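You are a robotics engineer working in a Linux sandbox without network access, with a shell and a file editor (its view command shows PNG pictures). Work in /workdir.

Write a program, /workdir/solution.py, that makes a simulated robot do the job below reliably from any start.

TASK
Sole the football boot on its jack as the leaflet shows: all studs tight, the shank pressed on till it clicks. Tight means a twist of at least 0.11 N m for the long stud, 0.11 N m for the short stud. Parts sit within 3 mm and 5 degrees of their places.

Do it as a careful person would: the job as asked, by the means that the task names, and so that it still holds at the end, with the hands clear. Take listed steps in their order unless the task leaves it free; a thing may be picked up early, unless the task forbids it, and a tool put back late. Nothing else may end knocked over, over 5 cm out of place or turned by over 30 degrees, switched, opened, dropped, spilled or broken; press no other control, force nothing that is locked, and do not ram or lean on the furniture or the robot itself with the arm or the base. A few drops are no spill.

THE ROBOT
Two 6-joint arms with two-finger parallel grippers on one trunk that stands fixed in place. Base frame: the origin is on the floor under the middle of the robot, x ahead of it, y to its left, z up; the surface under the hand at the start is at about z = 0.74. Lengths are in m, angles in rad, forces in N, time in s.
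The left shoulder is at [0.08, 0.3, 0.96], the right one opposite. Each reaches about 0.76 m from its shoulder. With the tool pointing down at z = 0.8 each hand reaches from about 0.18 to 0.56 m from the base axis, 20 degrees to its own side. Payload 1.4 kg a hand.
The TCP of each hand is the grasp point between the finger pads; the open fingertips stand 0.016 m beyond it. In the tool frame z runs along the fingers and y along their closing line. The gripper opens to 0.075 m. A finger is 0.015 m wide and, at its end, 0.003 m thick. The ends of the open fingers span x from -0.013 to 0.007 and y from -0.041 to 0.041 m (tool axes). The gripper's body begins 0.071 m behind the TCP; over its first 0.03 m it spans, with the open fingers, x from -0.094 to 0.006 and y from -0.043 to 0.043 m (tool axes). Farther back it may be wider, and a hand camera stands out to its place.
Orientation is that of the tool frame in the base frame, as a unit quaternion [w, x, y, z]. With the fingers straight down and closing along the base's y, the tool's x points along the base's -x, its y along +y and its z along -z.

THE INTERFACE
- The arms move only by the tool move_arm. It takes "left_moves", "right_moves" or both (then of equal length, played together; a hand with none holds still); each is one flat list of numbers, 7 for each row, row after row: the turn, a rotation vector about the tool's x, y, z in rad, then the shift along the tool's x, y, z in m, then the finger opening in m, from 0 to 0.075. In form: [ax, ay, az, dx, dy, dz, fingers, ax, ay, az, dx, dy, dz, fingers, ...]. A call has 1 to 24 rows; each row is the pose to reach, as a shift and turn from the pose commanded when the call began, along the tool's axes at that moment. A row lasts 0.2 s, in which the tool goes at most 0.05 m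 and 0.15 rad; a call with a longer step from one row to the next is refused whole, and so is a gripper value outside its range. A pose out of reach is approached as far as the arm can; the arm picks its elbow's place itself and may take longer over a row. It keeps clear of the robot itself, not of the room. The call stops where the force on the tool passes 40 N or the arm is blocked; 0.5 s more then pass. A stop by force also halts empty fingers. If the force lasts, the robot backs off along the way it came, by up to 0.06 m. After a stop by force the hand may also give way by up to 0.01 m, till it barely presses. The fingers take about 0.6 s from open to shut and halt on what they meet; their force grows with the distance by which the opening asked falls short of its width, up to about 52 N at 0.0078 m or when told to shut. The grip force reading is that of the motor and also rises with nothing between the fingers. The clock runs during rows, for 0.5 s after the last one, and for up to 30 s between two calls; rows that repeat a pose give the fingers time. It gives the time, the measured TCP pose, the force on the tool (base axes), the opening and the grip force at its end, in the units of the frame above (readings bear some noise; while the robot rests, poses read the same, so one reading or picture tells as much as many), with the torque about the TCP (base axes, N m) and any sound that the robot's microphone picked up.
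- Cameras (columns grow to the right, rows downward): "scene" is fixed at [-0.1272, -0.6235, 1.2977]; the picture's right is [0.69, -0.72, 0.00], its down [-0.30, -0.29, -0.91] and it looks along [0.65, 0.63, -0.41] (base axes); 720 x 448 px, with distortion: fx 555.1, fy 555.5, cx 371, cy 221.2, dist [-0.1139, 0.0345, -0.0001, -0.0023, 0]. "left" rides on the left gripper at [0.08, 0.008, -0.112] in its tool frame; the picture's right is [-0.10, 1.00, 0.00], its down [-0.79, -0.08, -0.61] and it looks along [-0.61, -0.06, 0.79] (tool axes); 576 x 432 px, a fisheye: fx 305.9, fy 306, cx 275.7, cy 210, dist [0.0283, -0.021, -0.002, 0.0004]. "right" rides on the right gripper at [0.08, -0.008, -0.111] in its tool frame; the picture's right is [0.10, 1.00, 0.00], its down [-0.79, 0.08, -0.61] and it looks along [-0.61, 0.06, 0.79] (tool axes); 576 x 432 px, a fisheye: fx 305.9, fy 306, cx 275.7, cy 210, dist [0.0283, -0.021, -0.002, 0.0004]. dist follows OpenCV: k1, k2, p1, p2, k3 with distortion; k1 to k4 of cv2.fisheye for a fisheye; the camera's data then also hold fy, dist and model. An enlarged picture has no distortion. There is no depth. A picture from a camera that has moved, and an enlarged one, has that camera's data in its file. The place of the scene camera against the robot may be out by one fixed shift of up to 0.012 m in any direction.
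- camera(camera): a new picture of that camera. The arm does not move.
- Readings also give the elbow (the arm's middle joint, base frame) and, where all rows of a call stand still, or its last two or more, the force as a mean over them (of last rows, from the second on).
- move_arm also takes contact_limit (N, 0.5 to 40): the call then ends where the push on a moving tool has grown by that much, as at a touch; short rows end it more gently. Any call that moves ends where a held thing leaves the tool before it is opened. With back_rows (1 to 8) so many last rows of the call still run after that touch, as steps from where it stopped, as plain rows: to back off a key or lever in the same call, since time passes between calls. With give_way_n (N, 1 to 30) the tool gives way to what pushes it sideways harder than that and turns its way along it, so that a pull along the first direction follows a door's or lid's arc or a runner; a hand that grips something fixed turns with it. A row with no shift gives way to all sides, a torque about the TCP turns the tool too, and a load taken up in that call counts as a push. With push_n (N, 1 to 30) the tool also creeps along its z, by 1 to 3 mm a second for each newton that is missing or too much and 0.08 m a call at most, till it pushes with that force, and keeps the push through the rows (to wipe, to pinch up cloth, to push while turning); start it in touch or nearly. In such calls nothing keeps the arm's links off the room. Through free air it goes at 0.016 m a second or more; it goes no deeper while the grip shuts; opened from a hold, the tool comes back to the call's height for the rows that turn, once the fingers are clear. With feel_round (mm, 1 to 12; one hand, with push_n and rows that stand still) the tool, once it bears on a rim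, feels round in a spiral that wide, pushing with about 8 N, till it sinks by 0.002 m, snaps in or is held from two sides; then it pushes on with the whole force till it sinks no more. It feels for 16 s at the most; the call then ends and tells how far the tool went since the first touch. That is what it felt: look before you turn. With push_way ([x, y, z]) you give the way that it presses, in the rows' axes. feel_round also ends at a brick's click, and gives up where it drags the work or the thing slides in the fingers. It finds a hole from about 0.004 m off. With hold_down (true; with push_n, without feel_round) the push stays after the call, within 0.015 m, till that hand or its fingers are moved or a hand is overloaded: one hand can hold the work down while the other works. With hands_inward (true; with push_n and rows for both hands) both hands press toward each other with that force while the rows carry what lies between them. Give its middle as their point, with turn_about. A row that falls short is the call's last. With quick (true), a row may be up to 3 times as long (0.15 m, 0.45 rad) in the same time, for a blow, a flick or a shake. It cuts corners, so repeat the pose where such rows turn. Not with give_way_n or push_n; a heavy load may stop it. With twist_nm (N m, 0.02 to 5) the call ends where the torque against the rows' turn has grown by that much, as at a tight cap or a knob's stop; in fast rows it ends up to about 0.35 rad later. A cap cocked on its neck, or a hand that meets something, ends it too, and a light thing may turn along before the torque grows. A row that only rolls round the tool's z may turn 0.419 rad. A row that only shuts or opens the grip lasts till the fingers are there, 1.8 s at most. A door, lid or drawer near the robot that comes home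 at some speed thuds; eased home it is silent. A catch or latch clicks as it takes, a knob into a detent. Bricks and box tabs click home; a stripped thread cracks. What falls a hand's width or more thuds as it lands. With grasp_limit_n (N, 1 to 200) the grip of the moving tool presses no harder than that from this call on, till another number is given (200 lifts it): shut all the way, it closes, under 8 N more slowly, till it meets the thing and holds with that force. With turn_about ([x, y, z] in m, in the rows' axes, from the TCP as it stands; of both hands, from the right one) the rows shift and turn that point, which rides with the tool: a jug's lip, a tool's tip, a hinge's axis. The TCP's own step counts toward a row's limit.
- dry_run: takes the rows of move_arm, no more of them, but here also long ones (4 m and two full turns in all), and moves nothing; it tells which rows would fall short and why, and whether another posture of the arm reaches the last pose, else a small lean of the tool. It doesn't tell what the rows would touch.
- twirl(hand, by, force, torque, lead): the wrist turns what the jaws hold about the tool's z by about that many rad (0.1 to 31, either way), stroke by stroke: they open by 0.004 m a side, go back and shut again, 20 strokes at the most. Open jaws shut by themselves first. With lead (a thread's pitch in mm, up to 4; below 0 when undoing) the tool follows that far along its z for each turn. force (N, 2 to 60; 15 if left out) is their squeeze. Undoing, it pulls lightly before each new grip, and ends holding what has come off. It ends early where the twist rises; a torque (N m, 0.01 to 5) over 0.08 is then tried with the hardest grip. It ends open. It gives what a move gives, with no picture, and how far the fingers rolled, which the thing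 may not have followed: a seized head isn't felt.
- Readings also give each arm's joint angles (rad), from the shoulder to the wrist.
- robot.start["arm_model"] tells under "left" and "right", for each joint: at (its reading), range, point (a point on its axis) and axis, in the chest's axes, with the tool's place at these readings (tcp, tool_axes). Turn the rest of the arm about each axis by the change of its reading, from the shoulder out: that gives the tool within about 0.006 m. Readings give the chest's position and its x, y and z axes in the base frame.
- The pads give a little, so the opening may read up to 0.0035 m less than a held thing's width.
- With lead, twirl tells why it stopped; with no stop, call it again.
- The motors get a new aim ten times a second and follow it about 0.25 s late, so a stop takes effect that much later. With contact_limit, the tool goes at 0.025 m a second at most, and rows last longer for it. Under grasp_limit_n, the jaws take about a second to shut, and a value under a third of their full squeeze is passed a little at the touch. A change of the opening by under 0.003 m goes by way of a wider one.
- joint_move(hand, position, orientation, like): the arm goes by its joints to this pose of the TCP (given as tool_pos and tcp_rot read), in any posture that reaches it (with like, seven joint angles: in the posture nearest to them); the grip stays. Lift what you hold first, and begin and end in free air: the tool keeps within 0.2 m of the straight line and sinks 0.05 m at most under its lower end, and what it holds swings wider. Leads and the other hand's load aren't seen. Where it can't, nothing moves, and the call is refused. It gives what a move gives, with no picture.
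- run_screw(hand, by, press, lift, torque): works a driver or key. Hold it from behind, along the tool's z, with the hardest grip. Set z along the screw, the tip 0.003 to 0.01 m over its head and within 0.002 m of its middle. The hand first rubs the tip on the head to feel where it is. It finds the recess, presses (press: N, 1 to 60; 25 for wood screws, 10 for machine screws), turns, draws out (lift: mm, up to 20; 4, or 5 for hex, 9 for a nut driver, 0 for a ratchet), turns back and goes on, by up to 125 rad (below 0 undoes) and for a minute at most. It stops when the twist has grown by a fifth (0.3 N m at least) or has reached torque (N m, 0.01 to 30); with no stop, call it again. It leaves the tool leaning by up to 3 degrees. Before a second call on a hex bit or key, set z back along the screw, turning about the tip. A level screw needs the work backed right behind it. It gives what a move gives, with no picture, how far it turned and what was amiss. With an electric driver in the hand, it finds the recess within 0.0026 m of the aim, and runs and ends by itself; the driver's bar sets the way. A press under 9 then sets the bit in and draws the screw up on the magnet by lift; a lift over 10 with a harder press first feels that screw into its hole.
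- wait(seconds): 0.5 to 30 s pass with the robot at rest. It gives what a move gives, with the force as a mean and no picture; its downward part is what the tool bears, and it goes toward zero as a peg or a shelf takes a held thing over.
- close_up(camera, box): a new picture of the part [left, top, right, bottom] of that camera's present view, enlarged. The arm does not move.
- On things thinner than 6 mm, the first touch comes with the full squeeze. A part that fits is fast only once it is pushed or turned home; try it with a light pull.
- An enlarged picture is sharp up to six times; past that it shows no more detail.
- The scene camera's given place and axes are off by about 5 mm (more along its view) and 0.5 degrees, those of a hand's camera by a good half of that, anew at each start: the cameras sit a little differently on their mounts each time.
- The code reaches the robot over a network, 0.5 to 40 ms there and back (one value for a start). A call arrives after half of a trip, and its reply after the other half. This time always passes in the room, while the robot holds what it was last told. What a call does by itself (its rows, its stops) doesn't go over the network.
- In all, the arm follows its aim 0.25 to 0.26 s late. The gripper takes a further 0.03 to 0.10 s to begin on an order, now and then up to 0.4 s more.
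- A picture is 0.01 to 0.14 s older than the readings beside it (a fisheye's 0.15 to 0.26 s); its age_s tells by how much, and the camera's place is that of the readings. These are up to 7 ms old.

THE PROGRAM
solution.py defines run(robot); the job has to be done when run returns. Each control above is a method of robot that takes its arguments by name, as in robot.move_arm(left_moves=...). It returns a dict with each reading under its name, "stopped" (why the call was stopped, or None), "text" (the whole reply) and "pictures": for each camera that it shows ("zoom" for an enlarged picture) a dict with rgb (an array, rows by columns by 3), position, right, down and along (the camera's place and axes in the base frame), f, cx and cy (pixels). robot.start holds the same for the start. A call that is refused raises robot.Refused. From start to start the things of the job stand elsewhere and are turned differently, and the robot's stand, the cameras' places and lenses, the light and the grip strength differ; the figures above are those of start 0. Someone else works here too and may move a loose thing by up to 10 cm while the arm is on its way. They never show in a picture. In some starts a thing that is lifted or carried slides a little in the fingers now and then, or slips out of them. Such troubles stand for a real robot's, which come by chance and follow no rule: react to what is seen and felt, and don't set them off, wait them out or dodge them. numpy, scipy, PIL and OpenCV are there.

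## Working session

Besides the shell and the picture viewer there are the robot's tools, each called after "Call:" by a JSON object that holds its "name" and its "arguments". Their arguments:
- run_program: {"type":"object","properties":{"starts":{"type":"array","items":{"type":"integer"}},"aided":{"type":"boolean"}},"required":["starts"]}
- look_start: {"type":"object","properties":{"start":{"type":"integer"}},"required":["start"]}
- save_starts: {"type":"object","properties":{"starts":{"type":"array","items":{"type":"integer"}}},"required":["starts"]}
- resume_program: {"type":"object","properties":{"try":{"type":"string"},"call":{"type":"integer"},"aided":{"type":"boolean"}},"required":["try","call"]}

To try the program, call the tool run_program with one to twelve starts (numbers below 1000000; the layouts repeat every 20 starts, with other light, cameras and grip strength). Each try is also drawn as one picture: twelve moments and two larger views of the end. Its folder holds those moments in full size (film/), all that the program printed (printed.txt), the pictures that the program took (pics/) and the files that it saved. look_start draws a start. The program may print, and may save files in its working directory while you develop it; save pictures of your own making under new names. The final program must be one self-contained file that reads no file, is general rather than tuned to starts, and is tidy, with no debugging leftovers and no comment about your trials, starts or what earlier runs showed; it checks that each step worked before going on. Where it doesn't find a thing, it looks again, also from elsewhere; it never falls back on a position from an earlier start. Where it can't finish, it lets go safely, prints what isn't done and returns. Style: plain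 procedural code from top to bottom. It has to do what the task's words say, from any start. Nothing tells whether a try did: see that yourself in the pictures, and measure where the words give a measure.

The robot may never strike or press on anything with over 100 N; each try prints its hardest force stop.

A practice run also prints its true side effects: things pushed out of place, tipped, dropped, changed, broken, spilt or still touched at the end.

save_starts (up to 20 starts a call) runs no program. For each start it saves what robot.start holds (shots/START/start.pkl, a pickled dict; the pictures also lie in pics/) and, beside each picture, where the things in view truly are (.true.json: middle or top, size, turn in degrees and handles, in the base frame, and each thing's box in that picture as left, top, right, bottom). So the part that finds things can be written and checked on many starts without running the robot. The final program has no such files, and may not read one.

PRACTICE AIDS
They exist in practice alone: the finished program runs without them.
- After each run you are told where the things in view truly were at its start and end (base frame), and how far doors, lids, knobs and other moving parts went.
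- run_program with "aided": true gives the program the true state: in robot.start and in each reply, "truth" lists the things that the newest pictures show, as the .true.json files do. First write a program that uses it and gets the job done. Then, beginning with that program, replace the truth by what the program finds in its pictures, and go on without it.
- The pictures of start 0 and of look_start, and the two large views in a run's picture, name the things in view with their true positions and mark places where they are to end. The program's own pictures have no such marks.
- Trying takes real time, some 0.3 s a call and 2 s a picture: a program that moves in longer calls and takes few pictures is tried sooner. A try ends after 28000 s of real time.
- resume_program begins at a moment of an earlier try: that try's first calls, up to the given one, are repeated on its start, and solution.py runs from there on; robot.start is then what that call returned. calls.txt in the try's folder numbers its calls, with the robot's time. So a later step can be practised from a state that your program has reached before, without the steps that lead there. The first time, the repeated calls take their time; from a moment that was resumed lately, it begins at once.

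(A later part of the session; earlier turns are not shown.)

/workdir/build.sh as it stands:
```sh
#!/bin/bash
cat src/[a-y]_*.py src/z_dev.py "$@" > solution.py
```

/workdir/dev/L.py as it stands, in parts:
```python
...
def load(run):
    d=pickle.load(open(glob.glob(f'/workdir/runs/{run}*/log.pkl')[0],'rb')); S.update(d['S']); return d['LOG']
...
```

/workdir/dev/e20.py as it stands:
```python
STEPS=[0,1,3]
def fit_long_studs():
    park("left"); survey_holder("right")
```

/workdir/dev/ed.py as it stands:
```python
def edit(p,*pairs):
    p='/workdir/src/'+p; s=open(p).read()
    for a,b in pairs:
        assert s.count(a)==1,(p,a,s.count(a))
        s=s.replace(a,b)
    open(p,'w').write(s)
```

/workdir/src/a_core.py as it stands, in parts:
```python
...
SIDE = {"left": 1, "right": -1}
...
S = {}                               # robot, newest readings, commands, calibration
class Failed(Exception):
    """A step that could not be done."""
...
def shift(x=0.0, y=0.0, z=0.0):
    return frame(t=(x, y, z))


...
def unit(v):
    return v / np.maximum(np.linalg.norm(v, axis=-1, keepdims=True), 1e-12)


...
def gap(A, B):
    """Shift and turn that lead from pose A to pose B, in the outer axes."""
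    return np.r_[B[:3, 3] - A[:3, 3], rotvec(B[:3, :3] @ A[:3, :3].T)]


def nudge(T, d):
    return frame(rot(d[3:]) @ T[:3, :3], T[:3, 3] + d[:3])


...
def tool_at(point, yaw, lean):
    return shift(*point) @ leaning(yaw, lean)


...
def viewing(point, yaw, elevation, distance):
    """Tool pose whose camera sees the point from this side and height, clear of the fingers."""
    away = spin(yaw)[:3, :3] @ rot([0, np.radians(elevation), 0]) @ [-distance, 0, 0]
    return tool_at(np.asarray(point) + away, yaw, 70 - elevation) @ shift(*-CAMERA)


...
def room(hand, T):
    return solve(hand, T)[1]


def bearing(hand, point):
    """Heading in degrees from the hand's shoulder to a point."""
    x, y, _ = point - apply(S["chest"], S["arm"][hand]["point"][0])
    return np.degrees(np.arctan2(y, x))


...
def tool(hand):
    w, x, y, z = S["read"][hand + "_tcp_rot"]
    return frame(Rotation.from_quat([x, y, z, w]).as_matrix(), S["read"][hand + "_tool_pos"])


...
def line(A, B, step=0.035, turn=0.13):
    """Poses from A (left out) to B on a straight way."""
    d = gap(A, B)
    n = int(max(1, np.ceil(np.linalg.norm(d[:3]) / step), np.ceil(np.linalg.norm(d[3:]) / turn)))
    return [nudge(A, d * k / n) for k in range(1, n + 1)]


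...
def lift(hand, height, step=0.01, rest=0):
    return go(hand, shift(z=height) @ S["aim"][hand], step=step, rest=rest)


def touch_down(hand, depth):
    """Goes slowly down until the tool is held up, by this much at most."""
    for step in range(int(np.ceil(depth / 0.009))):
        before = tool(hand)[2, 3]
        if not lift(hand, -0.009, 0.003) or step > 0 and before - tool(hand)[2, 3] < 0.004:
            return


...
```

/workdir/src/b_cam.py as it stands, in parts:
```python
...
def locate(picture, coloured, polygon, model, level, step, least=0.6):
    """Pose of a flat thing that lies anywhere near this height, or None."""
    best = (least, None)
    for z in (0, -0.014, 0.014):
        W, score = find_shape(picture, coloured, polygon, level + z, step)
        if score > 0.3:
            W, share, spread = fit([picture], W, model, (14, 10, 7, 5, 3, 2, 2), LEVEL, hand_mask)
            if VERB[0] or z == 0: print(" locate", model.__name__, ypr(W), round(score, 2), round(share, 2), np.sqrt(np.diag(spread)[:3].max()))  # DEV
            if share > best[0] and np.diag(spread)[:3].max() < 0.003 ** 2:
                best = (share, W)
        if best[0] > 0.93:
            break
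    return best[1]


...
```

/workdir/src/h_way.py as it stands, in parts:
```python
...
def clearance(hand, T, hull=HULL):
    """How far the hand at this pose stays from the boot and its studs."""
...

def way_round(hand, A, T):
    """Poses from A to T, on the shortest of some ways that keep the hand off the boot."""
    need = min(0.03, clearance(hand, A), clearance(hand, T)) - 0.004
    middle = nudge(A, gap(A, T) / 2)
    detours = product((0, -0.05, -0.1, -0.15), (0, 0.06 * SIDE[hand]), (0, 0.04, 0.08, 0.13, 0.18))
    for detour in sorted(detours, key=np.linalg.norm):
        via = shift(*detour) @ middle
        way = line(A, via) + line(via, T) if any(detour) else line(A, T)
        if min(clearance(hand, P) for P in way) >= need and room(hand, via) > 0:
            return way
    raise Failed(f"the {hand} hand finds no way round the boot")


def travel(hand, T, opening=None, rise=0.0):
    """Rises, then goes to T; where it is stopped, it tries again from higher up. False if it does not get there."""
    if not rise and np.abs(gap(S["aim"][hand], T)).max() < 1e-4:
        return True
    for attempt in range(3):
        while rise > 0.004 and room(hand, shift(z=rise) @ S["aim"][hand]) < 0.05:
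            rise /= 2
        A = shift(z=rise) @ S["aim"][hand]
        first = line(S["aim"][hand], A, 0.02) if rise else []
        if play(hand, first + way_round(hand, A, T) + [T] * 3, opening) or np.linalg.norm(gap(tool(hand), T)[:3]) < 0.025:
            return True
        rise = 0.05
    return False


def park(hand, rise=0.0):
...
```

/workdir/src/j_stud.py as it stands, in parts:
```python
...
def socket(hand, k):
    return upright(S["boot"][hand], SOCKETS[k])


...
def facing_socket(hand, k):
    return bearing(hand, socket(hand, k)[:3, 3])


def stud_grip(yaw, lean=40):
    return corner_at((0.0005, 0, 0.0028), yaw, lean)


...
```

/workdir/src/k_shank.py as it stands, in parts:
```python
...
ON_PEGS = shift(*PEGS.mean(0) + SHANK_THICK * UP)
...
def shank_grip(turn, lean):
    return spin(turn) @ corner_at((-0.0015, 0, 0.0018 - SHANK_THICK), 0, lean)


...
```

Call:
{"name": "run_program", "arguments": {"starts": [20,21,38,23]}}

```text
start 20: the program ran to its end; ended at 89 s after 66 calls; force stops 0; side effects: none; picture: runs/030_start20/film.png
truly, at the start (base frame, m): sole plate middle [0.556, 0.372, 0.761], turned 24.0 degrees; long stud middle [0.414, -0.147, 0.76], turned -93.0 degrees; long stud middle [0.461, -0.2, 0.76], turned -93.0 degrees; short stud middle [0.417, -0.097, 0.758], turned -93.0 degrees; short stud middle [0.411, -0.197, 0.758], turned -93.0 degrees; short stud middle [0.467, -0.1, 0.758], turned -93.0 degrees; short stud middle [0.464, -0.15, 0.758], turned -93.0 degrees; shank middle [0.595, -0.109, 0.744], turned -58.0 degrees; stud holder middle [0.439, -0.149, 0.747], turned -93.0 degrees; plate rest middle [0.552, 0.373, 0.747], turned 24.0 degrees; football boot middle [0.538, 0.087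, 0.833], turned -90.0 degrees; leaflet middle [0.788, -0.168, 0.873], turned -91.0 degrees
truly, at the end (base frame, m): sole plate middle [0.538, 0.086, 0.909], turned -90.0 degrees; long stud middle [0.414, -0.147, 0.76], turned -93.0 degrees; long stud middle [0.461, -0.2, 0.76], turned -93.0 degrees; short stud middle [0.417, -0.097, 0.758], turned -93.0 degrees; short stud middle [0.411, -0.197, 0.758], turned -93.0 degrees; short stud middle [0.467, -0.1, 0.758], turned -93.0 degrees; short stud middle [0.464, -0.15, 0.758], turned -93.0 degrees; shank middle [0.366, -0.237, 0.744], turned -92.0 degrees; plate rest middle [0.552, 0.373, 0.747], turned 24.0 degrees; stud holder middle [0.439, -0.149, 0.747], turned -93.0 degrees; football boot middle [0.538, 0.087, 0.833], turned -90.0 degrees
fingers left [ 1.4 -1.3  0.7] 0.8333333333333334
fingers left [ 1.2 -1.4  0.7] 0.9333333333333333
fingers right [-1.2 -1.  -0.2] 1.0
== checkpoint seen call 13 t 12.0 real 30
 locate plate_outline [555.9 378.3 760.9] yaw 25.2 tilt [ 0.1 -1.6] 0.85 1.0 0.00047690023853451456
   miss [ -0.   -9.3 -42.7   2.3  -8.8   9.2]
   miss [ -1.    5.1 -11.  -15.8  -2.4   7.7]
   miss [  0.2  -1.2 -11.5   3.5   0.4  -3.3]
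   miss [ 0.3  1.1 -1.2 -4.   3.9  2. ]
  on closing [ 0.9 -0.5  2. ] [-0.03 -0.36  0.16] 0.0572
== checkpoint plateheld call 26 t 28.9 real 58
 plate on boot [-6.4 14.4 47.2] [2.23 0.9  1.26] 0.92
   miss [-12.9  -5.7 -39.2 -16.   39.2 -21.3]
 plate on boot [-1.9 -1.   6.3] [-0.11  0.07 -0.38] 0.92
   miss [ 0.7 -1.9  2.6 -1.2 -2.   6.6]
 plate on boot [-0.5 -0.5  6.5] [-0.44  0.31 -0.07] 0.92
   miss [ 0.3 -0.5  2.4 -5.3 -7.8  1. ]
 plate on boot [-0.3 -0.5  6.9] [-0.12  0.25 -0.1 ] 0.92
   miss [ 0.4 -0.3  2.  -4.4 -2.2  1.7]
 plate on boot [0.9 0.7 0.6] [ 0.56 -0.15 -0.07] 0.92
 plate on boot [0.7 0.7 0.4] [-0.06 -0.06 -0.08] 0.99
== checkpoint donesoleplate call 40 t 48.3 real 99
 locate holder_outline [ 436.7 -156.6  747.4] yaw 88.9 tilt [2.5 2.1] 0.77 1.0 0.0005316042577147248
 stock [('red', [0.461, -0.207]), ('silver', [0.462, -0.157]), ('silver', [0.463, -0.107]), ('silver', [0.411, -0.206]), ('red', [0.412, -0.156]), ('silver', [0.413, -0.106])]
== checkpoint donelongstuds call 43 t 54.4 real 107
 locate shank_outline [ 589.9 -115.   740.5] yaw 123.9 tilt [1.5 1.4] 0.85 1.0 0.0013608792687002577
 shank right [ 589.9 -115.   740.5] yaw 123.9 tilt [1.5 1.4] [(-90, 0, 42), (-90, 0, 30), (-90, 0, 35), (-90, 0, 48)]
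   miss [  7.8   2.9 -33.3 -23.3   1.9 -12.2]
   miss [ 0.5 -2.6 -3.6 -1.2  1.5 -4.9]
   miss [ 0.5  0.8  2.7  2.8 -3.5 -2.5]
  down [-0.8  2.3 -3.   1.5  0.8 -2.7]
  on closing [-2.7 -0.4 -0.3] [-0.09  0.23  0.67] 0.0687
== checkpoint shankright call 55 t 69.7 real 133
 spot [380. 180. 748.] yaw -75.0 tilt [0. 0.] 1
Not done: shank (the right hand finds no way round the boot).
real time 160

start 21: the program ran to its end; ended at 108 s after 83 calls; force stops 1, the hardest at 40 N; side effects: none; picture: runs/030_start21/film.png
truly, at the start (base frame, m): sole plate middle [0.463, 0.355, 0.761], turned 0.0 degrees; long stud middle [0.485, -0.196, 0.76], turned -88.0 degrees; long stud middle [0.537, -0.244, 0.76], turned -88.0 degrees; short stud middle [0.483, -0.146, 0.758], turned -88.0 degrees; short stud middle [0.487, -0.246, 0.758], turned -88.0 degrees; short stud middle [0.533, -0.144, 0.758], turned -88.0 degrees; short stud middle [0.535, -0.194, 0.758], turned -88.0 degrees; shank middle [0.63, -0.087, 0.744], turned -96.0 degrees; plate rest middle [0.46, 0.358, 0.747], turned 0.0 degrees; stud holder middle [0.51, -0.195, 0.747], turned -88.0 degrees; football boot middle [0.538, 0.087, 0.833], turned -90.0 degrees; leaflet middle [0.803, -0.137, 0.873], turned -82.0 degrees
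truly, at the end (base frame, m): sole plate middle [0.539, 0.086, 0.909], turned -90.0 degrees; long stud middle [0.485, -0.196, 0.76], turned -88.0 degrees; long stud middle [0.537, -0.244, 0.76], turned -88.0 degrees; short stud middle [0.483, -0.146, 0.758], turned -88.0 degrees; short stud middle [0.487, -0.246, 0.758], turned -88.0 degrees; short stud middle [0.533, -0.144, 0.758], turned -88.0 degrees; short stud middle [0.535, -0.194, 0.758], turned -88.0 degrees; shank middle [0.383, -0.239, 0.744], turned -178.0 degrees; plate rest middle [0.46, 0.358, 0.747], turned 0.0 degrees; stud holder middle [0.51, -0.195, 0.747], turned -88.0 degrees; football boot middle [0.538, 0.086, 0.833], turned -90.0 degrees
3.   -7.9   0.2]
 plate on boot [ 0.4  0.  12.8] [ 0.66 -0.14  0.16] 0.92
   miss [-0.   0.4 -3.7  2.1 11.7 -2.6]
 plate on boot [-0.5 -0.5 10. ] [0.26 0.15 0.06] 0.92
   miss [ 0.6 -0.5 -1.1 -2.7  4.4 -0.8]
 plate on boot [1.6 1.5 0.4] [-0.03 -0.16  0.08] 0.91
l t=54.0 err [ -1.7   0.4 -14.7] lag [  -1  185 -431  239   -3   -4] F [4.0, 0.1, 0.0] T [0.0, 0.02, 0.01] w 0.0749 0.3 left hand out of reach, approached as far as the arm can: row 5 (row 5: joint 4 at its end (1 is at the shoulder); short by 0.009 m and 0.0 rad)
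 plate on boot [1.5 1.5 0.5] [-0.03 -0.13  0.09] 0.99
== checkpoint donesoleplate call 46 t 54.0 real 120
 locate holder_outline [ 508.9 -199.6  753. ] yaw 89.2 tilt [ 0.9 -0.3] 0.74 1.0 0.00045851735211542485
 locate holder_outline [ 510.  -197.2  753.3] yaw 89.2 tilt [ 0.6 -0.1] 0.69 1.0 0.0005310340087051406
 locate holder_outline [ 507.6 -199.4  752.1] yaw 89.3 tilt [ 1.1 -0.2] 0.78 1.0 0.0005849962515449855
 locate holder_outline [ 509.1 -202.1  751.7] yaw 89.5 tilt [ 1.1 -0.3] 0.6 0.97 0.0007777643359453636
 locate holder_outline [ 508.5 -195.1  754. ] yaw 89.1 tilt [ 0.9 -0.1] 0.71 1.0 0.0004020736084608144
 stock [('red', [0.533, -0.246]), ('silver', [0.533, -0.196]), ('silver', [0.534, -0.146]), ('silver', [0.483, -0.245]), ('red', [0.483, -0.195]), ('silver', [0.484, -0.145])]
== checkpoint donelongstuds call 57 t 70.1 real 146
 locate shank_outline [633.1 -90.7 748.4] yaw 80.8 tilt [0.8 0.1] 0.83 0.99 0.0029774686256572014
 shank right [633.1 -90.7 748.4] yaw 80.8 tilt [0.8 0.1] [(0, -20, 42), (0, -30, 42), (0, -40, 42), (0, -10, 48)]
   miss [ -6.1   2.  -40.8  -3.8   5.4  15.4]
   miss [ -2.4   5.6 -14.2   1.6   7.4   3.6]
   miss [ -1.1  -1.3 -14.   -4.7   1.7  -2. ]
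   miss [ 2.2  1.9  1.6  7.6 -6.9  6.7]
   miss [ 0.4  1.3  1.   0.9 -2.  -5.4]
  on closing [6.5 3.6 1.1] [  2.53   0.2  -11.83] 0.0209
== checkpoint shankright call 72 t 89.1 real 177
 spot [380. 120. 748.] yaw 30.0 tilt [0. 0.] 1
Not done: shank (the right hand finds no way round the boot).
r t=105.5 err [11.5  0.3  9.5] lag [  0  20  10  14 -14   2] F [-0.6, 0.0, 0.0] T [-0.01, -0.06, 0.0] w 0.0321 0.0 stops so far: 1, the hardest at 40 N stopped in row 1 (right hand): the force on the tool passed its limit at 40 N (the readings are from after the stop); the commanded pose is now the measured one
r t=108.4 err [-2.   0.1 -2.9] lag [  4   3 -14   6   7   3] F [-0.8, 1.3, -0.6] T [-0.03, -0.02, 0.0] w 0.04 0.0 stops so far: 1, the hardest at 40 N
real time 204

start 38: the program ran to its end; ended at 95 s after 69 calls; force stops 0; side effects: none; picture: runs/030_start38/film.png
truly, at the start (base frame, m): sole plate middle [0.501, 0.406, 0.761], turned 25.0 degrees; long stud middle [0.453, -0.229, 0.76], turned -68.0 degrees; long stud middle [0.518, -0.257, 0.76], turned -68.0 degrees; short stud middle [0.435, -0.183, 0.758], turned -68.0 degrees; short stud middle [0.472, -0.276, 0.758], turned -68.0 degrees; short stud middle [0.481, -0.164, 0.758], turned -68.0 degrees; short stud middle [0.5, -0.211, 0.758], turned -68.0 degrees; shank middle [0.66, -0.106, 0.744], turned -102.0 degrees; stud holder middle [0.477, -0.22, 0.747], turned -68.0 degrees; plate rest middle [0.497, 0.407, 0.747], turned 25.0 degrees; football boot middle [0.538, 0.087, 0.833], turned -90.0 degrees
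truly, at the end (base frame, m): sole plate middle [0.538, 0.086, 0.909], turned -90.0 degrees; long stud middle [0.453, -0.229, 0.76], turned -68.0 degrees; long stud middle [0.518, -0.257, 0.76], turned -68.0 degrees; short stud middle [0.435, -0.183, 0.758], turned -68.0 degrees; short stud middle [0.472, -0.276, 0.758], turned -68.0 degrees; short stud middle [0.481, -0.164, 0.758], turned -68.0 degrees; short stud middle [0.5, -0.211, 0.758], turned -68.0 degrees; shank middle [0.384, -0.238, 0.744], turned -179.0 degrees; stud holder middle [0.477, -0.22, 0.747], turned -68.0 degrees; plate rest middle [0.497, 0.407, 0.747], turned 25.0 degrees; football boot middle [0.538, 0.087, 0.833], turned -90.0 degrees
fingers left [ 0.8  0.6 -4.6] 0.9166666666666666
fingers right [-1.   1.9  0.9] 0.9333333333333333
== checkpoint seen call 11 t 9.7 real 25
 locate plate_outline [497.8 409.2 761.4] yaw 27.8 tilt [ 0.9 -0.7] 0.69 1.0 0.000601979695707774
   miss [  3.   -4.1 -43.7 -12.5 -24.8  -1.2]
   miss [  0.3   0.2 -12.3  -3.1   5.8  -2.2]
   miss [-0.7  0.7  0.1  0.3  2.7 -2.3]
  on closing [ 0.2 -0.6  0. ] [-0.23  0.12  0.15] 0.0568
== checkpoint plateheld call 22 t 23.6 real 49
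 plate on boot [-8.2 11.4 43.2] [ 2.4  -0.5   0.54] 0.92
   miss [-11.4  -8.  -34.    6.4  42.6  -8.6]
 plate on boot [0.5 0.5 6.2] [-0.45 -0.03 -0.31] 0.92
   miss [-0.8  0.4  2.9  1.  -7.9  5.2]
 plate on boot [-1.2 -0.2 10.6] [ 0.01  0.37 -0.04] 0.93
   miss [ 0.1 -1.1 -1.9 -6.4 -0.1  0.9]
 plate on boot [-0.3  0.4  7. ] [-0.02 -0.06 -0.  ] 0.92
   miss [-0.4 -0.4  2.   1.  -0.2 -0. ]
 plate on boot [-0.7 -0.9  8.7] [-0.08 -0.1   0.06] 0.93
   miss [ 1.  -0.7  0.3  1.7 -1.3 -1.1]
 plate on boot [-0.  -0.7  7.4] [ 0.06  0.18 -0.04] 0.93
   miss [ 0.8  0.   1.4 -3.2  0.9  0.8]
 plate on boot [1.7 0.1 1.5] [ 0.39 -0.36 -0.08] 0.92
 plate on boot [1.6 0.1 1.3] [-0.06 -0.28 -0.08] 0.97
== checkpoint donesoleplate call 40 t 48.4 real 100
 locate holder_outline [ 479.  -217.8  754.5] yaw 110.1 tilt [-0.3 -0.5] 0.79 1.0 0.0005407243514864319
 stock [('red', [0.52, -0.256]), ('silver', [0.502, -0.209]), ('silver', [0.485, -0.162]), ('silver', [0.473, -0.273]), ('red', [0.455, -0.226]), ('silver', [0.438, -0.179])]
== checkpoint donelongstuds call 43 t 54.5 real 108
 locate shank_outline [ 666.3 -105.9  751.3] yaw 75.5 tilt [ 0.2 -0.4] 0.76 1.0 0.0032498641215518553
 locate shank_outline [ 666.9 -103.2  750.5] yaw 76.1 tilt [ 0.6 -1. ] 0.67 0.99 0.0028128724553084503
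 shank right [ 666.9 -103.2  750.5] yaw 76.1 tilt [ 0.6 -1. ] [(0, -30, 48), (0, -40, 48), (0, -20, 48), (0, -40, 42)]
   miss [ -3.4   1.1 -38.5   3.4 -17.4  14.8]
   miss [ -4.7   3.3 -16.2   1.6   0.6   4.7]
   miss [ -0.7  -0.7 -14.   -6.3   8.9  -6.5]
   miss [-0.6 -0.7  0.2  0.3 12.6 -4.8]
== checkpoint shankright call 58 t 75.9 real 145
 spot [380. 120. 748.] yaw 30.0 tilt [0. 0.] 1
Not done: shank (the right hand finds no way round the boot).
real time 172

start 23: the program ran to its end; ended at 138 s after 101 calls; force stops 0; side effects: none; picture: runs/030_start23/film.png
truly, at the start (base frame, m): sole plate middle [0.421, 0.362, 0.761], turned -30.0 degrees; long stud middle [0.397, -0.163, 0.76], turned -87.0 degrees; long stud middle [0.45, -0.21, 0.76], turned -87.0 degrees; short stud middle [0.395, -0.113, 0.758], turned -87.0 degrees; short stud middle [0.4, -0.213, 0.758], turned -87.0 degrees; short stud middle [0.445, -0.11, 0.758], turned -87.0 degrees; short stud middle [0.447, -0.16, 0.758], turned -87.0 degrees; shank middle [0.525, -0.128, 0.744], turned -51.0 degrees; plate rest middle [0.42, 0.366, 0.747], turned -30.0 degrees; stud holder middle [0.422, -0.161, 0.747], turned -87.0 degrees; football boot middle [0.538, 0.087, 0.833], turned -90.0 degrees; leaflet middle [0.808, -0.155, 0.873], turned -92.0 degrees
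truly, at the end (base frame, m): sole plate middle [0.537, 0.087, 0.909], turned -90.0 degrees; long stud middle [0.397, -0.163, 0.76], turned -87.0 degrees; long stud middle [0.45, -0.21, 0.76], turned -87.0 degrees; short stud middle [0.395, -0.113, 0.758], turned -87.0 degrees; short stud middle [0.4, -0.213, 0.758], turned -87.0 degrees; short stud middle [0.445, -0.11, 0.758], turned -87.0 degrees; short stud middle [0.447, -0.16, 0.758], turned -87.0 degrees; shank middle [0.545, 0.118, 0.913], turned -90.0 degrees; plate rest middle [0.42, 0.366, 0.747], turned -30.0 degrees; stud holder middle [0.422, -0.161, 0.747], turned -87.0 degrees; football boot middle [0.538, 0.087, 0.833], turned -90.0 degrees
8
== checkpoint donesoleplate call 42 t 51.4 real 105
 locate holder_outline [ 422.9 -158.6  754. ] yaw 89.4 tilt [ 0.9 -1.6] 0.82 1.0 0.0004987975539503905
 stock [('red', [0.447, -0.209]), ('silver', [0.448, -0.159]), ('silver', [0.448, -0.109]), ('silver', [0.397, -0.208]), ('red', [0.398, -0.158]), ('silver', [0.398, -0.108])]
== checkpoint donelongstuds call 45 t 57.5 real 114
 locate shank_outline [ 526.6 -125.1  751. ] yaw 124.9 tilt [-0.9 -0.9] 0.82 1.0 0.0009965612726949586
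 shank right [ 526.6 -125.1  751. ] yaw 124.9 tilt [-0.9 -0.9] [(-90, 0, 42), (180, 40, 30), (180, 40, 42), (180, 40, 35)]
   miss [ -5.2   1.9 -34.7  16.1  51.4  42.5]
   miss [  2.8  -5.   -3.5   8.    6.8 -15.6]
   miss [-0.2  0.3 -5.  -3.9  1.1  0.8]
   miss [ 0.4 -0.7  1.5  3.5 -2.6  1.9]
  down [ 1.5  0.   0.4  4.4 -5.1  2.2]
  on closing [ 0.4 -0.6  0.4] [-0.47 -0.47  1.17] 0.0687
== checkpoint shankright call 59 t 76.6 real 144
 spot [380. 180. 748.] yaw -75.0 tilt [0. 0.] 1
 locate shank_outline [386.3 179.4 745.4] yaw 107.1 tilt [-0.7 -2.6] 0.88 0.94 0.0020654317597412837
 shank left [386.3 179.4 745.4] yaw 107.1 tilt [-0.7 -2.6] [(-90, 0, 30), (180, 10, 30), (180, 10, 35), (180, 10, 42)]
   miss [ -1.5  -2.7 -29.2   2.9  32.3  15.1]
   miss [ 0.8 -1.9 -5.3 -6.  -1.7 -8.8]
   miss [-1.1 -0.   1.4  6.6  5.3 11.2]
   miss [ 0.  -0.4  0.1  2.4 -3.3 -2.5]
  down [ 0.7 -0.3  1.3  2.4 -3.3 -2.5]
  on closing [ 0.1  0.4 -0.1] [ 0.    0.01 -0.1 ] 0.0688
== checkpoint shankleft call 81 t 111.0 real 195
  shank [ 1.7  0.7 40.2] yaw -0.2 tilt [-0.1 -1.1] 0.97 in hand [-0.2 -0.1  1.5] [ 0.47  0.24 -0.07]
   miss [ -0.2   3.2 -30.    1.3  20.    2.9]
  shank [-0.1 -1.6  8. ] yaw -1.0 tilt [-0.3  1.1] 1.0 in hand [-0.2 -0.2  1.5] [ 0.48  0.07 -0.49]
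   miss [  1.7  -0.3   2.    4.6 -18.8  15.3]
  shank [ 0.   1.4 10.4] yaw 0.5 tilt [-0.1  0.2] 1.0 in hand [-0.1 -0.2  1.5] [ 0.45  0.22 -0.15]
   miss [-1.1  0.  -0.6  1.2 -1.  -9.5]
  shank [ 0.1  0.9 10.4] yaw 0.0 tilt [-0.2  0.2] 1.0 in hand [-0.1 -0.2  1.5] [ 0.41  0.2  -0.17]
   miss [-0.6  0.1 -0.5  1.8 -2.2 -3. ]
== checkpoint pegs call 90 t 122.5 real 219
l t=126.6 err [-0.8 -1.6  5.5] lag [ -1  -2  26 -27   8  -2] F [-3.2, 0.0, 2.3] T [0.29, 0.2, 0.14] w 0.0688 57.8 heard: snap
  pressed 2 True
  pegs [np.float64(1.0), np.float64(1.0), np.float64(0.0), np.float64(0.0), np.float64(0.0)]
== checkpoint doneshank call 99 t 132.0 real 242
The plate lies on the boot, all studs are tight, and the shank has clicked on.
real time 247
```

```bash
cd /workdir/dev; python - <<'E'
from ed import edit
edit('a_core.py',
('''    """Goes slowly down until the tool is held up, by this much at most."""
    for step in range(int(np.ceil(depth / 0.009))):
        before = tool(hand)[2, 3]
        if not lift(hand, -0.009, 0.003) or step > 0 and before - tool(hand)[2, 3] < 0.004:
            return
''','''    """Goes slowly down until the tool is held up, by this much at most, and eases off."""
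    lags = []
    for step in range(int(np.ceil(depth / 0.009))):
        if not lift(hand, -0.009, 0.003):
            return
        lags.append(gap(S["aim"][hand], tool(hand))[2])
        if step > 0 and lags[-1] - lags[-2] > 0.005:
            lift(hand, lags[-1] - min(lags[-3:]), 0.004)
            return
'''))
edit('b_cam.py',("max() < 0.003 ** 2","max() < 0.004 ** 2"))
edit('h_way.py',
('''    middle = nudge(A, gap(A, T) / 2)
    detours = product((0, -0.05, -0.1, -0.15), (0, 0.06 * SIDE[hand]), (0, 0.04, 0.08, 0.13, 0.18))
    for detour in sorted(detours, key=np.linalg.norm):
        via = shift(*detour) @ middle
''','''    detours = product((0, -0.05, -0.1, -0.15, -0.2), (0, 0.06 * SIDE[hand]), (0, 0.04, 0.08, 0.13, 0.18))
    for detour, part in product(sorted(detours, key=np.linalg.norm), (0.5, 0.15, 0.85)):
        via = shift(*detour) @ nudge(A, gap(A, T) * part)
'''),
("        if min(clearance(hand, P) for P in way) >= need and","        if all(clearance(hand, P) >= need for P in way) and"))
E
cat > k10.py <<'E'
from L import *
import time
for run in ('030_start20','030_start21','030_start38','030_start23'):
    d=pickle.load(open(f'/workdir/runs/{run}/cp_shankright.pkl','rb')); S.update(d)
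    A=shift(z=.03)@S['aim']['right']
    lean=np.degrees(np.arccos(-A[2,2]))
    T=tool_at((.38,.18,.8),15,lean) if run[-2:] in('20','23') else tool_at((.38,.12,.8),30,lean)
    t=time.time(); w=way_round('right',A,T); print(run,time.time()-t,[np.round(P[:3,3]*1000).astype(int).tolist() for P in w[::3]],np.round([clearance('right',P)*1000 for P in w]),np.round([room('right',P) for P in w],1))
E
python k10.py; cd ..; ./build.sh dev/e20.py
```

```text
030_start20 0.1108090877532959 [[579, -121, 853], [538, -129, 941], [499, -108, 983], [467, -29, 933], [434, 49, 883], [402, 128, 833]] [18. 15. 20. 25. 32. 57. 41. 26. 17. 18. 16. 22. 25. 38. 45. 57. 76. 82.] [1.1 1.1 1.1 1.  0.9 0.9 0.9 1.  1.  1.1 1.1 1.2 1.2 1.2 1.1 1.  0.9 0.7]Traceback (most recent call last):
  File "/workdir/dev/k10.py", line 8, in <module>
    t=time.time(); w=way_round('right',A,T); print(run,time.time()-t,[np.round(P[:3,3]*1000).astype(int).tolist() for P in w[::3]],np.round([clearance('right',P)*1000 for P in w]),np.round([room('right',P) for P in w],1))
                     ~~~~~~~~~^^^^^^^^^^^^^
  File "<string>", line 938, in way_round
L.Failed: the right hand finds no way round the boot
```

```bash
cd /workdir/dev; python - <<'E'
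s=open('/workdir/src/h_way.py').read()
a=s.index('def way_round('); b=s.index('def travel(')
s=s[:a]+'''def way_round(hand, A, T):
    """Poses from A to T, on a short way that keeps the hand well off the boot."""
    def backed(P, distance, height):
        return shift(*unit(P[:2, 0]) * distance, height) @ P

    def length(corners):
        return np.linalg.norm(np.diff([P[:3, 3] for P in corners], axis=0), axis=1).sum()

    middle = nudge(A, gap(A, T) / 2)
    steps = list(product((0, 0.07, 0.14, 0.21), (0, 0.04, 0.1)))
    routes = [[A, T]] + [[A, shift(-back, 0, up) @ middle, T] for back, up in steps[1:]]
    routes += [[A] + [backed(A, *a)] * any(a) + [backed(T, *b)] * any(b) + [T] for a, b in product(steps, steps)]
    need = min(0.02, clearance(hand, A), clearance(hand, T)) - 0.006
    best = (np.inf, None)
    for corners in sorted(routes, key=length):
        if length(corners) > best[0]:
            break
        way = [P for a, b in zip(corners, corners[1:]) for P in line(a, b)]
        clear = np.array([clearance(hand, P) for P in way])
        cost = length(corners) + 3 * np.maximum(0.028 - clear, 0).sum()
        if clear.min() >= need and cost < best[0] and all(room(hand, P) > 0.1 for P in corners[1:-1]):
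            best = (cost, way)
    if best[1] is None:
        raise Failed(f"the {hand} hand finds no way round the boot")
    return best[1]


'''+s[b:]
open('/workdir/src/h_way.py','w').write(s)
E
cat >> k10.py <<'E'
def show(tag,h,A,T):
    t=time.time(); w=way_round(h,A,T); print(tag,'%.2fs'%(time.time()-t),len(w),[np.round(P[:3,3]*1000).astype(int).tolist() for P in w[::3]],'\n    ',np.round([clearance(h,P)*1000 for P in w]),'room',round(min(room(h,P) for P in w),2))
for h,k,X in (('right',3,(.44,-.1)),('right',5,(.53,-.14)),('right',4,(.4,-.25)),('left',0,(.41,-.147)),('left',1,(.46,-.1)),('left',2,(.39,-.11))):
    A=shift(*X,.754+.045)@stud_grip(bearing(h,np.r_[X,.75])); T=socket(h,k)@shift(z=.035)@stud_grip(facing_socket(h,k)+25)
    show('%s %d'%(h,k),h,A,T)
    show('  back',h,socket(h,k)@shift(z=.045)@stud_grip(facing_socket(h,k)),viewing((.44,-.15,.754),bearing(h,np.array([.44,-.15,.754])),55 if h=='right' else 36,.28))
    show('  park',h,socket(h,k)@shift(z=.045)@stud_grip(facing_socket(h,k)),tool_at((0.36, 0.33 * SIDE[h], 0.97), 0, 25))
show('pegs','left',shift(.38,.12,.748+.075)@shank_grip(0,30),S['boot']['left']@ON_PEGS@shift(z=.04)@shank_grip(90,30))
E
python k10.py
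```

```text
030_start20 0.12464427947998047 [[563, -138, 823], [476, -197, 823], [452, -103, 818], [428, -9, 812], [404, 86, 806], [380, 180, 800]] [19. 30. 57. 84. 64. 49. 43. 32. 28. 22. 24. 31. 42. 58. 78. 82.] [1.2 1.3 1.1 0.9 0.9 0.9 1.  1.  1.1 1.1 1.2 1.2 1.2 1.1 0.9 0.7]
030_start21 0.14614510536193848 [[605, -120, 829], [554, -212, 829], [490, -131, 821], [426, -50, 813], [362, 31, 805], [350, 103, 800]] [ 35.  53.  79. 107.  79.  59.  45.  35.  32.  26.  32.  48.  68.  91. 117.  90.  65.] [0.7 0.9 0.9 0.9 1.  1.  1.1 1.1 1.  0.9 0.9 0.9 1.  1.  1.1 1.2 1.2]
030_start38 0.14399218559265137 [[628, -131, 829], [555, -207, 829], [490, -127, 821], [426, -48, 813], [362, 32, 805], [350, 102, 800]] [ 64.  73.  90. 110.  85.  66.  54.  53.  51.  52.  55.  68.  87. 107. 132. 103.  76.] [0.9 1.  1.  1.  1.  1.  1.  0.9 0.8 0.8 0.8 0.8 0.8 0.9 1.  1.1 1.2]
030_start23 0.0226898193359375 [[498, -110, 834], [438, -43, 844], [379, 24, 855], [380, 118, 822]] [24. 26. 28. 30. 33. 43. 60. 59. 64. 70. 82. 91.] [1.2 1.1 1.1 1.  1.  1.  1.1 1.2 1.2 1.1 1.  0.8]
right 3 0.05s 9 [[442, -90, 847], [460, -52, 934], [485, -1, 984]] 
     [44. 53. 40. 27. 18. 46. 37. 28. 19.] room 0.52
  back 0.01s 9 [[493, 23, 977], [449, -60, 976], [413, -126, 928]] 
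     [29. 30. 30. 44. 68. 64. 78. 81. 77.] room 0.65
  park 0.01s 12 [[496, 19, 976], [459, -76, 974], [422, -171, 973], [385, -267, 971]] 
     [ 29.  29.  30.  44.  63.  90. 102. 128. 156. 171. 204. 238.] room 0.7
right 5 0.04s 11 [[525, -142, 838], [506, -116, 906], [477, -78, 980], [493, -26, 977]] 
     [27. 37. 27. 29. 31. 35. 37. 60. 46. 32. 19.] room 0.77
  back 0.01s 7 [[485, -32, 975], [432, -108, 956], [389, -170, 896]] 
     [29. 30. 62. 72. 77. 86. 77.] room 0.68
  park 0.01s 11 [[491, -34, 974], [452, -123, 973], [412, -212, 972], [373, -300, 970]] 
     [ 29.  30.  42.  67.  94. 106. 131. 157. 174. 206. 238.] room 0.7
right 4 0.04s 12 [[408, -230, 838], [447, -168, 900], [486, -106, 962], [526, -45, 990]] 
     [142. 119. 100.  90.  78.  64.  45.  40.  60.  46.  32.  19.] room 0.48
  back 0.01s 8 [[531, -27, 973], [471, -88, 975], [410, -150, 916]] 
     [29. 30. 30. 39. 65. 67. 86. 77.] room 0.64
  park 0.01s 11 [[534, -36, 973], [482, -124, 972], [430, -212, 971], [377, -301, 970]] 
     [ 29.  30.  30.  42.  73.  95. 124. 157. 172. 205. 238.] room 0.7
left 0 0.07s 14 [[408, -119, 842], [411, -50, 916], [413, 20, 990], [476, 90, 978], [539, 160, 966]] 
     [66. 58. 48. 47. 49. 51. 56. 49. 44. 39. 34. 29. 24. 19.] room 0.89
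  back 0.01s 11 [[533, 164, 970], [452, 98, 965], [394, 29, 943], [381, -49, 889]] 
     [28. 27. 27. 36. 59. 71. 68. 57. 59. 66. 67.] room 0.98
  park 0.01s 8 [[526, 194, 972], [448, 245, 971], [382, 309, 970]] 
     [ 29.  29.  38.  61.  85.  96. 121. 145.] room 0.7
left 1 0.07s 13 [[440, -80, 831], [413, -19, 871], [429, 63, 910], [445, 145, 948], [520, 184, 961]] 
     [24. 31. 43. 36. 37. 41. 52. 50. 49. 52. 45. 19. 19.] room 0.96
  back 0.01s 10 [[505, 160, 969], [463, 82, 963], [420, 3, 925], [377, -75, 871]] 
     [28. 27. 26. 26. 26. 28. 37. 39. 56. 67.] room 0.98
  park 0.01s 7 [[497, 207, 971], [428, 268, 971], [360, 330, 970]] 
     [ 27.  33.  58.  83.  94. 120. 145.] room 0.7
left 2 0.06s 12 [[390, -93, 846], [399, -53, 931], [432, -13, 982], [511, 26, 967]] 
     [63. 65. 59. 62. 58. 56. 47. 42. 36. 30. 24. 19.] room 0.61
  back 0.01s 10 [[537, 44, 965], [455, 11, 961], [395, -26, 937], [377, -75, 871]] 
     [28. 27. 26. 26. 30. 55. 61. 58. 66. 67.] room 0.83
  park 0.01s 12 [[547, 78, 974], [496, 147, 995], [445, 215, 1002], [394, 284, 983]] 
     [ 34.  40.  46.  52.  58.  64.  60.  81. 100. 102. 124. 145.] room 0.7
pegs 0.02s 7 [[396, 120, 859], [455, 120, 938], [544, 117, 964]] 
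     [50. 58. 39. 37. 23. 23. 23.] room 0.56
```

```bash
cd /workdir; ./build.sh dev/e20.py; python -c "import solution"
```

```text
(no output)
```

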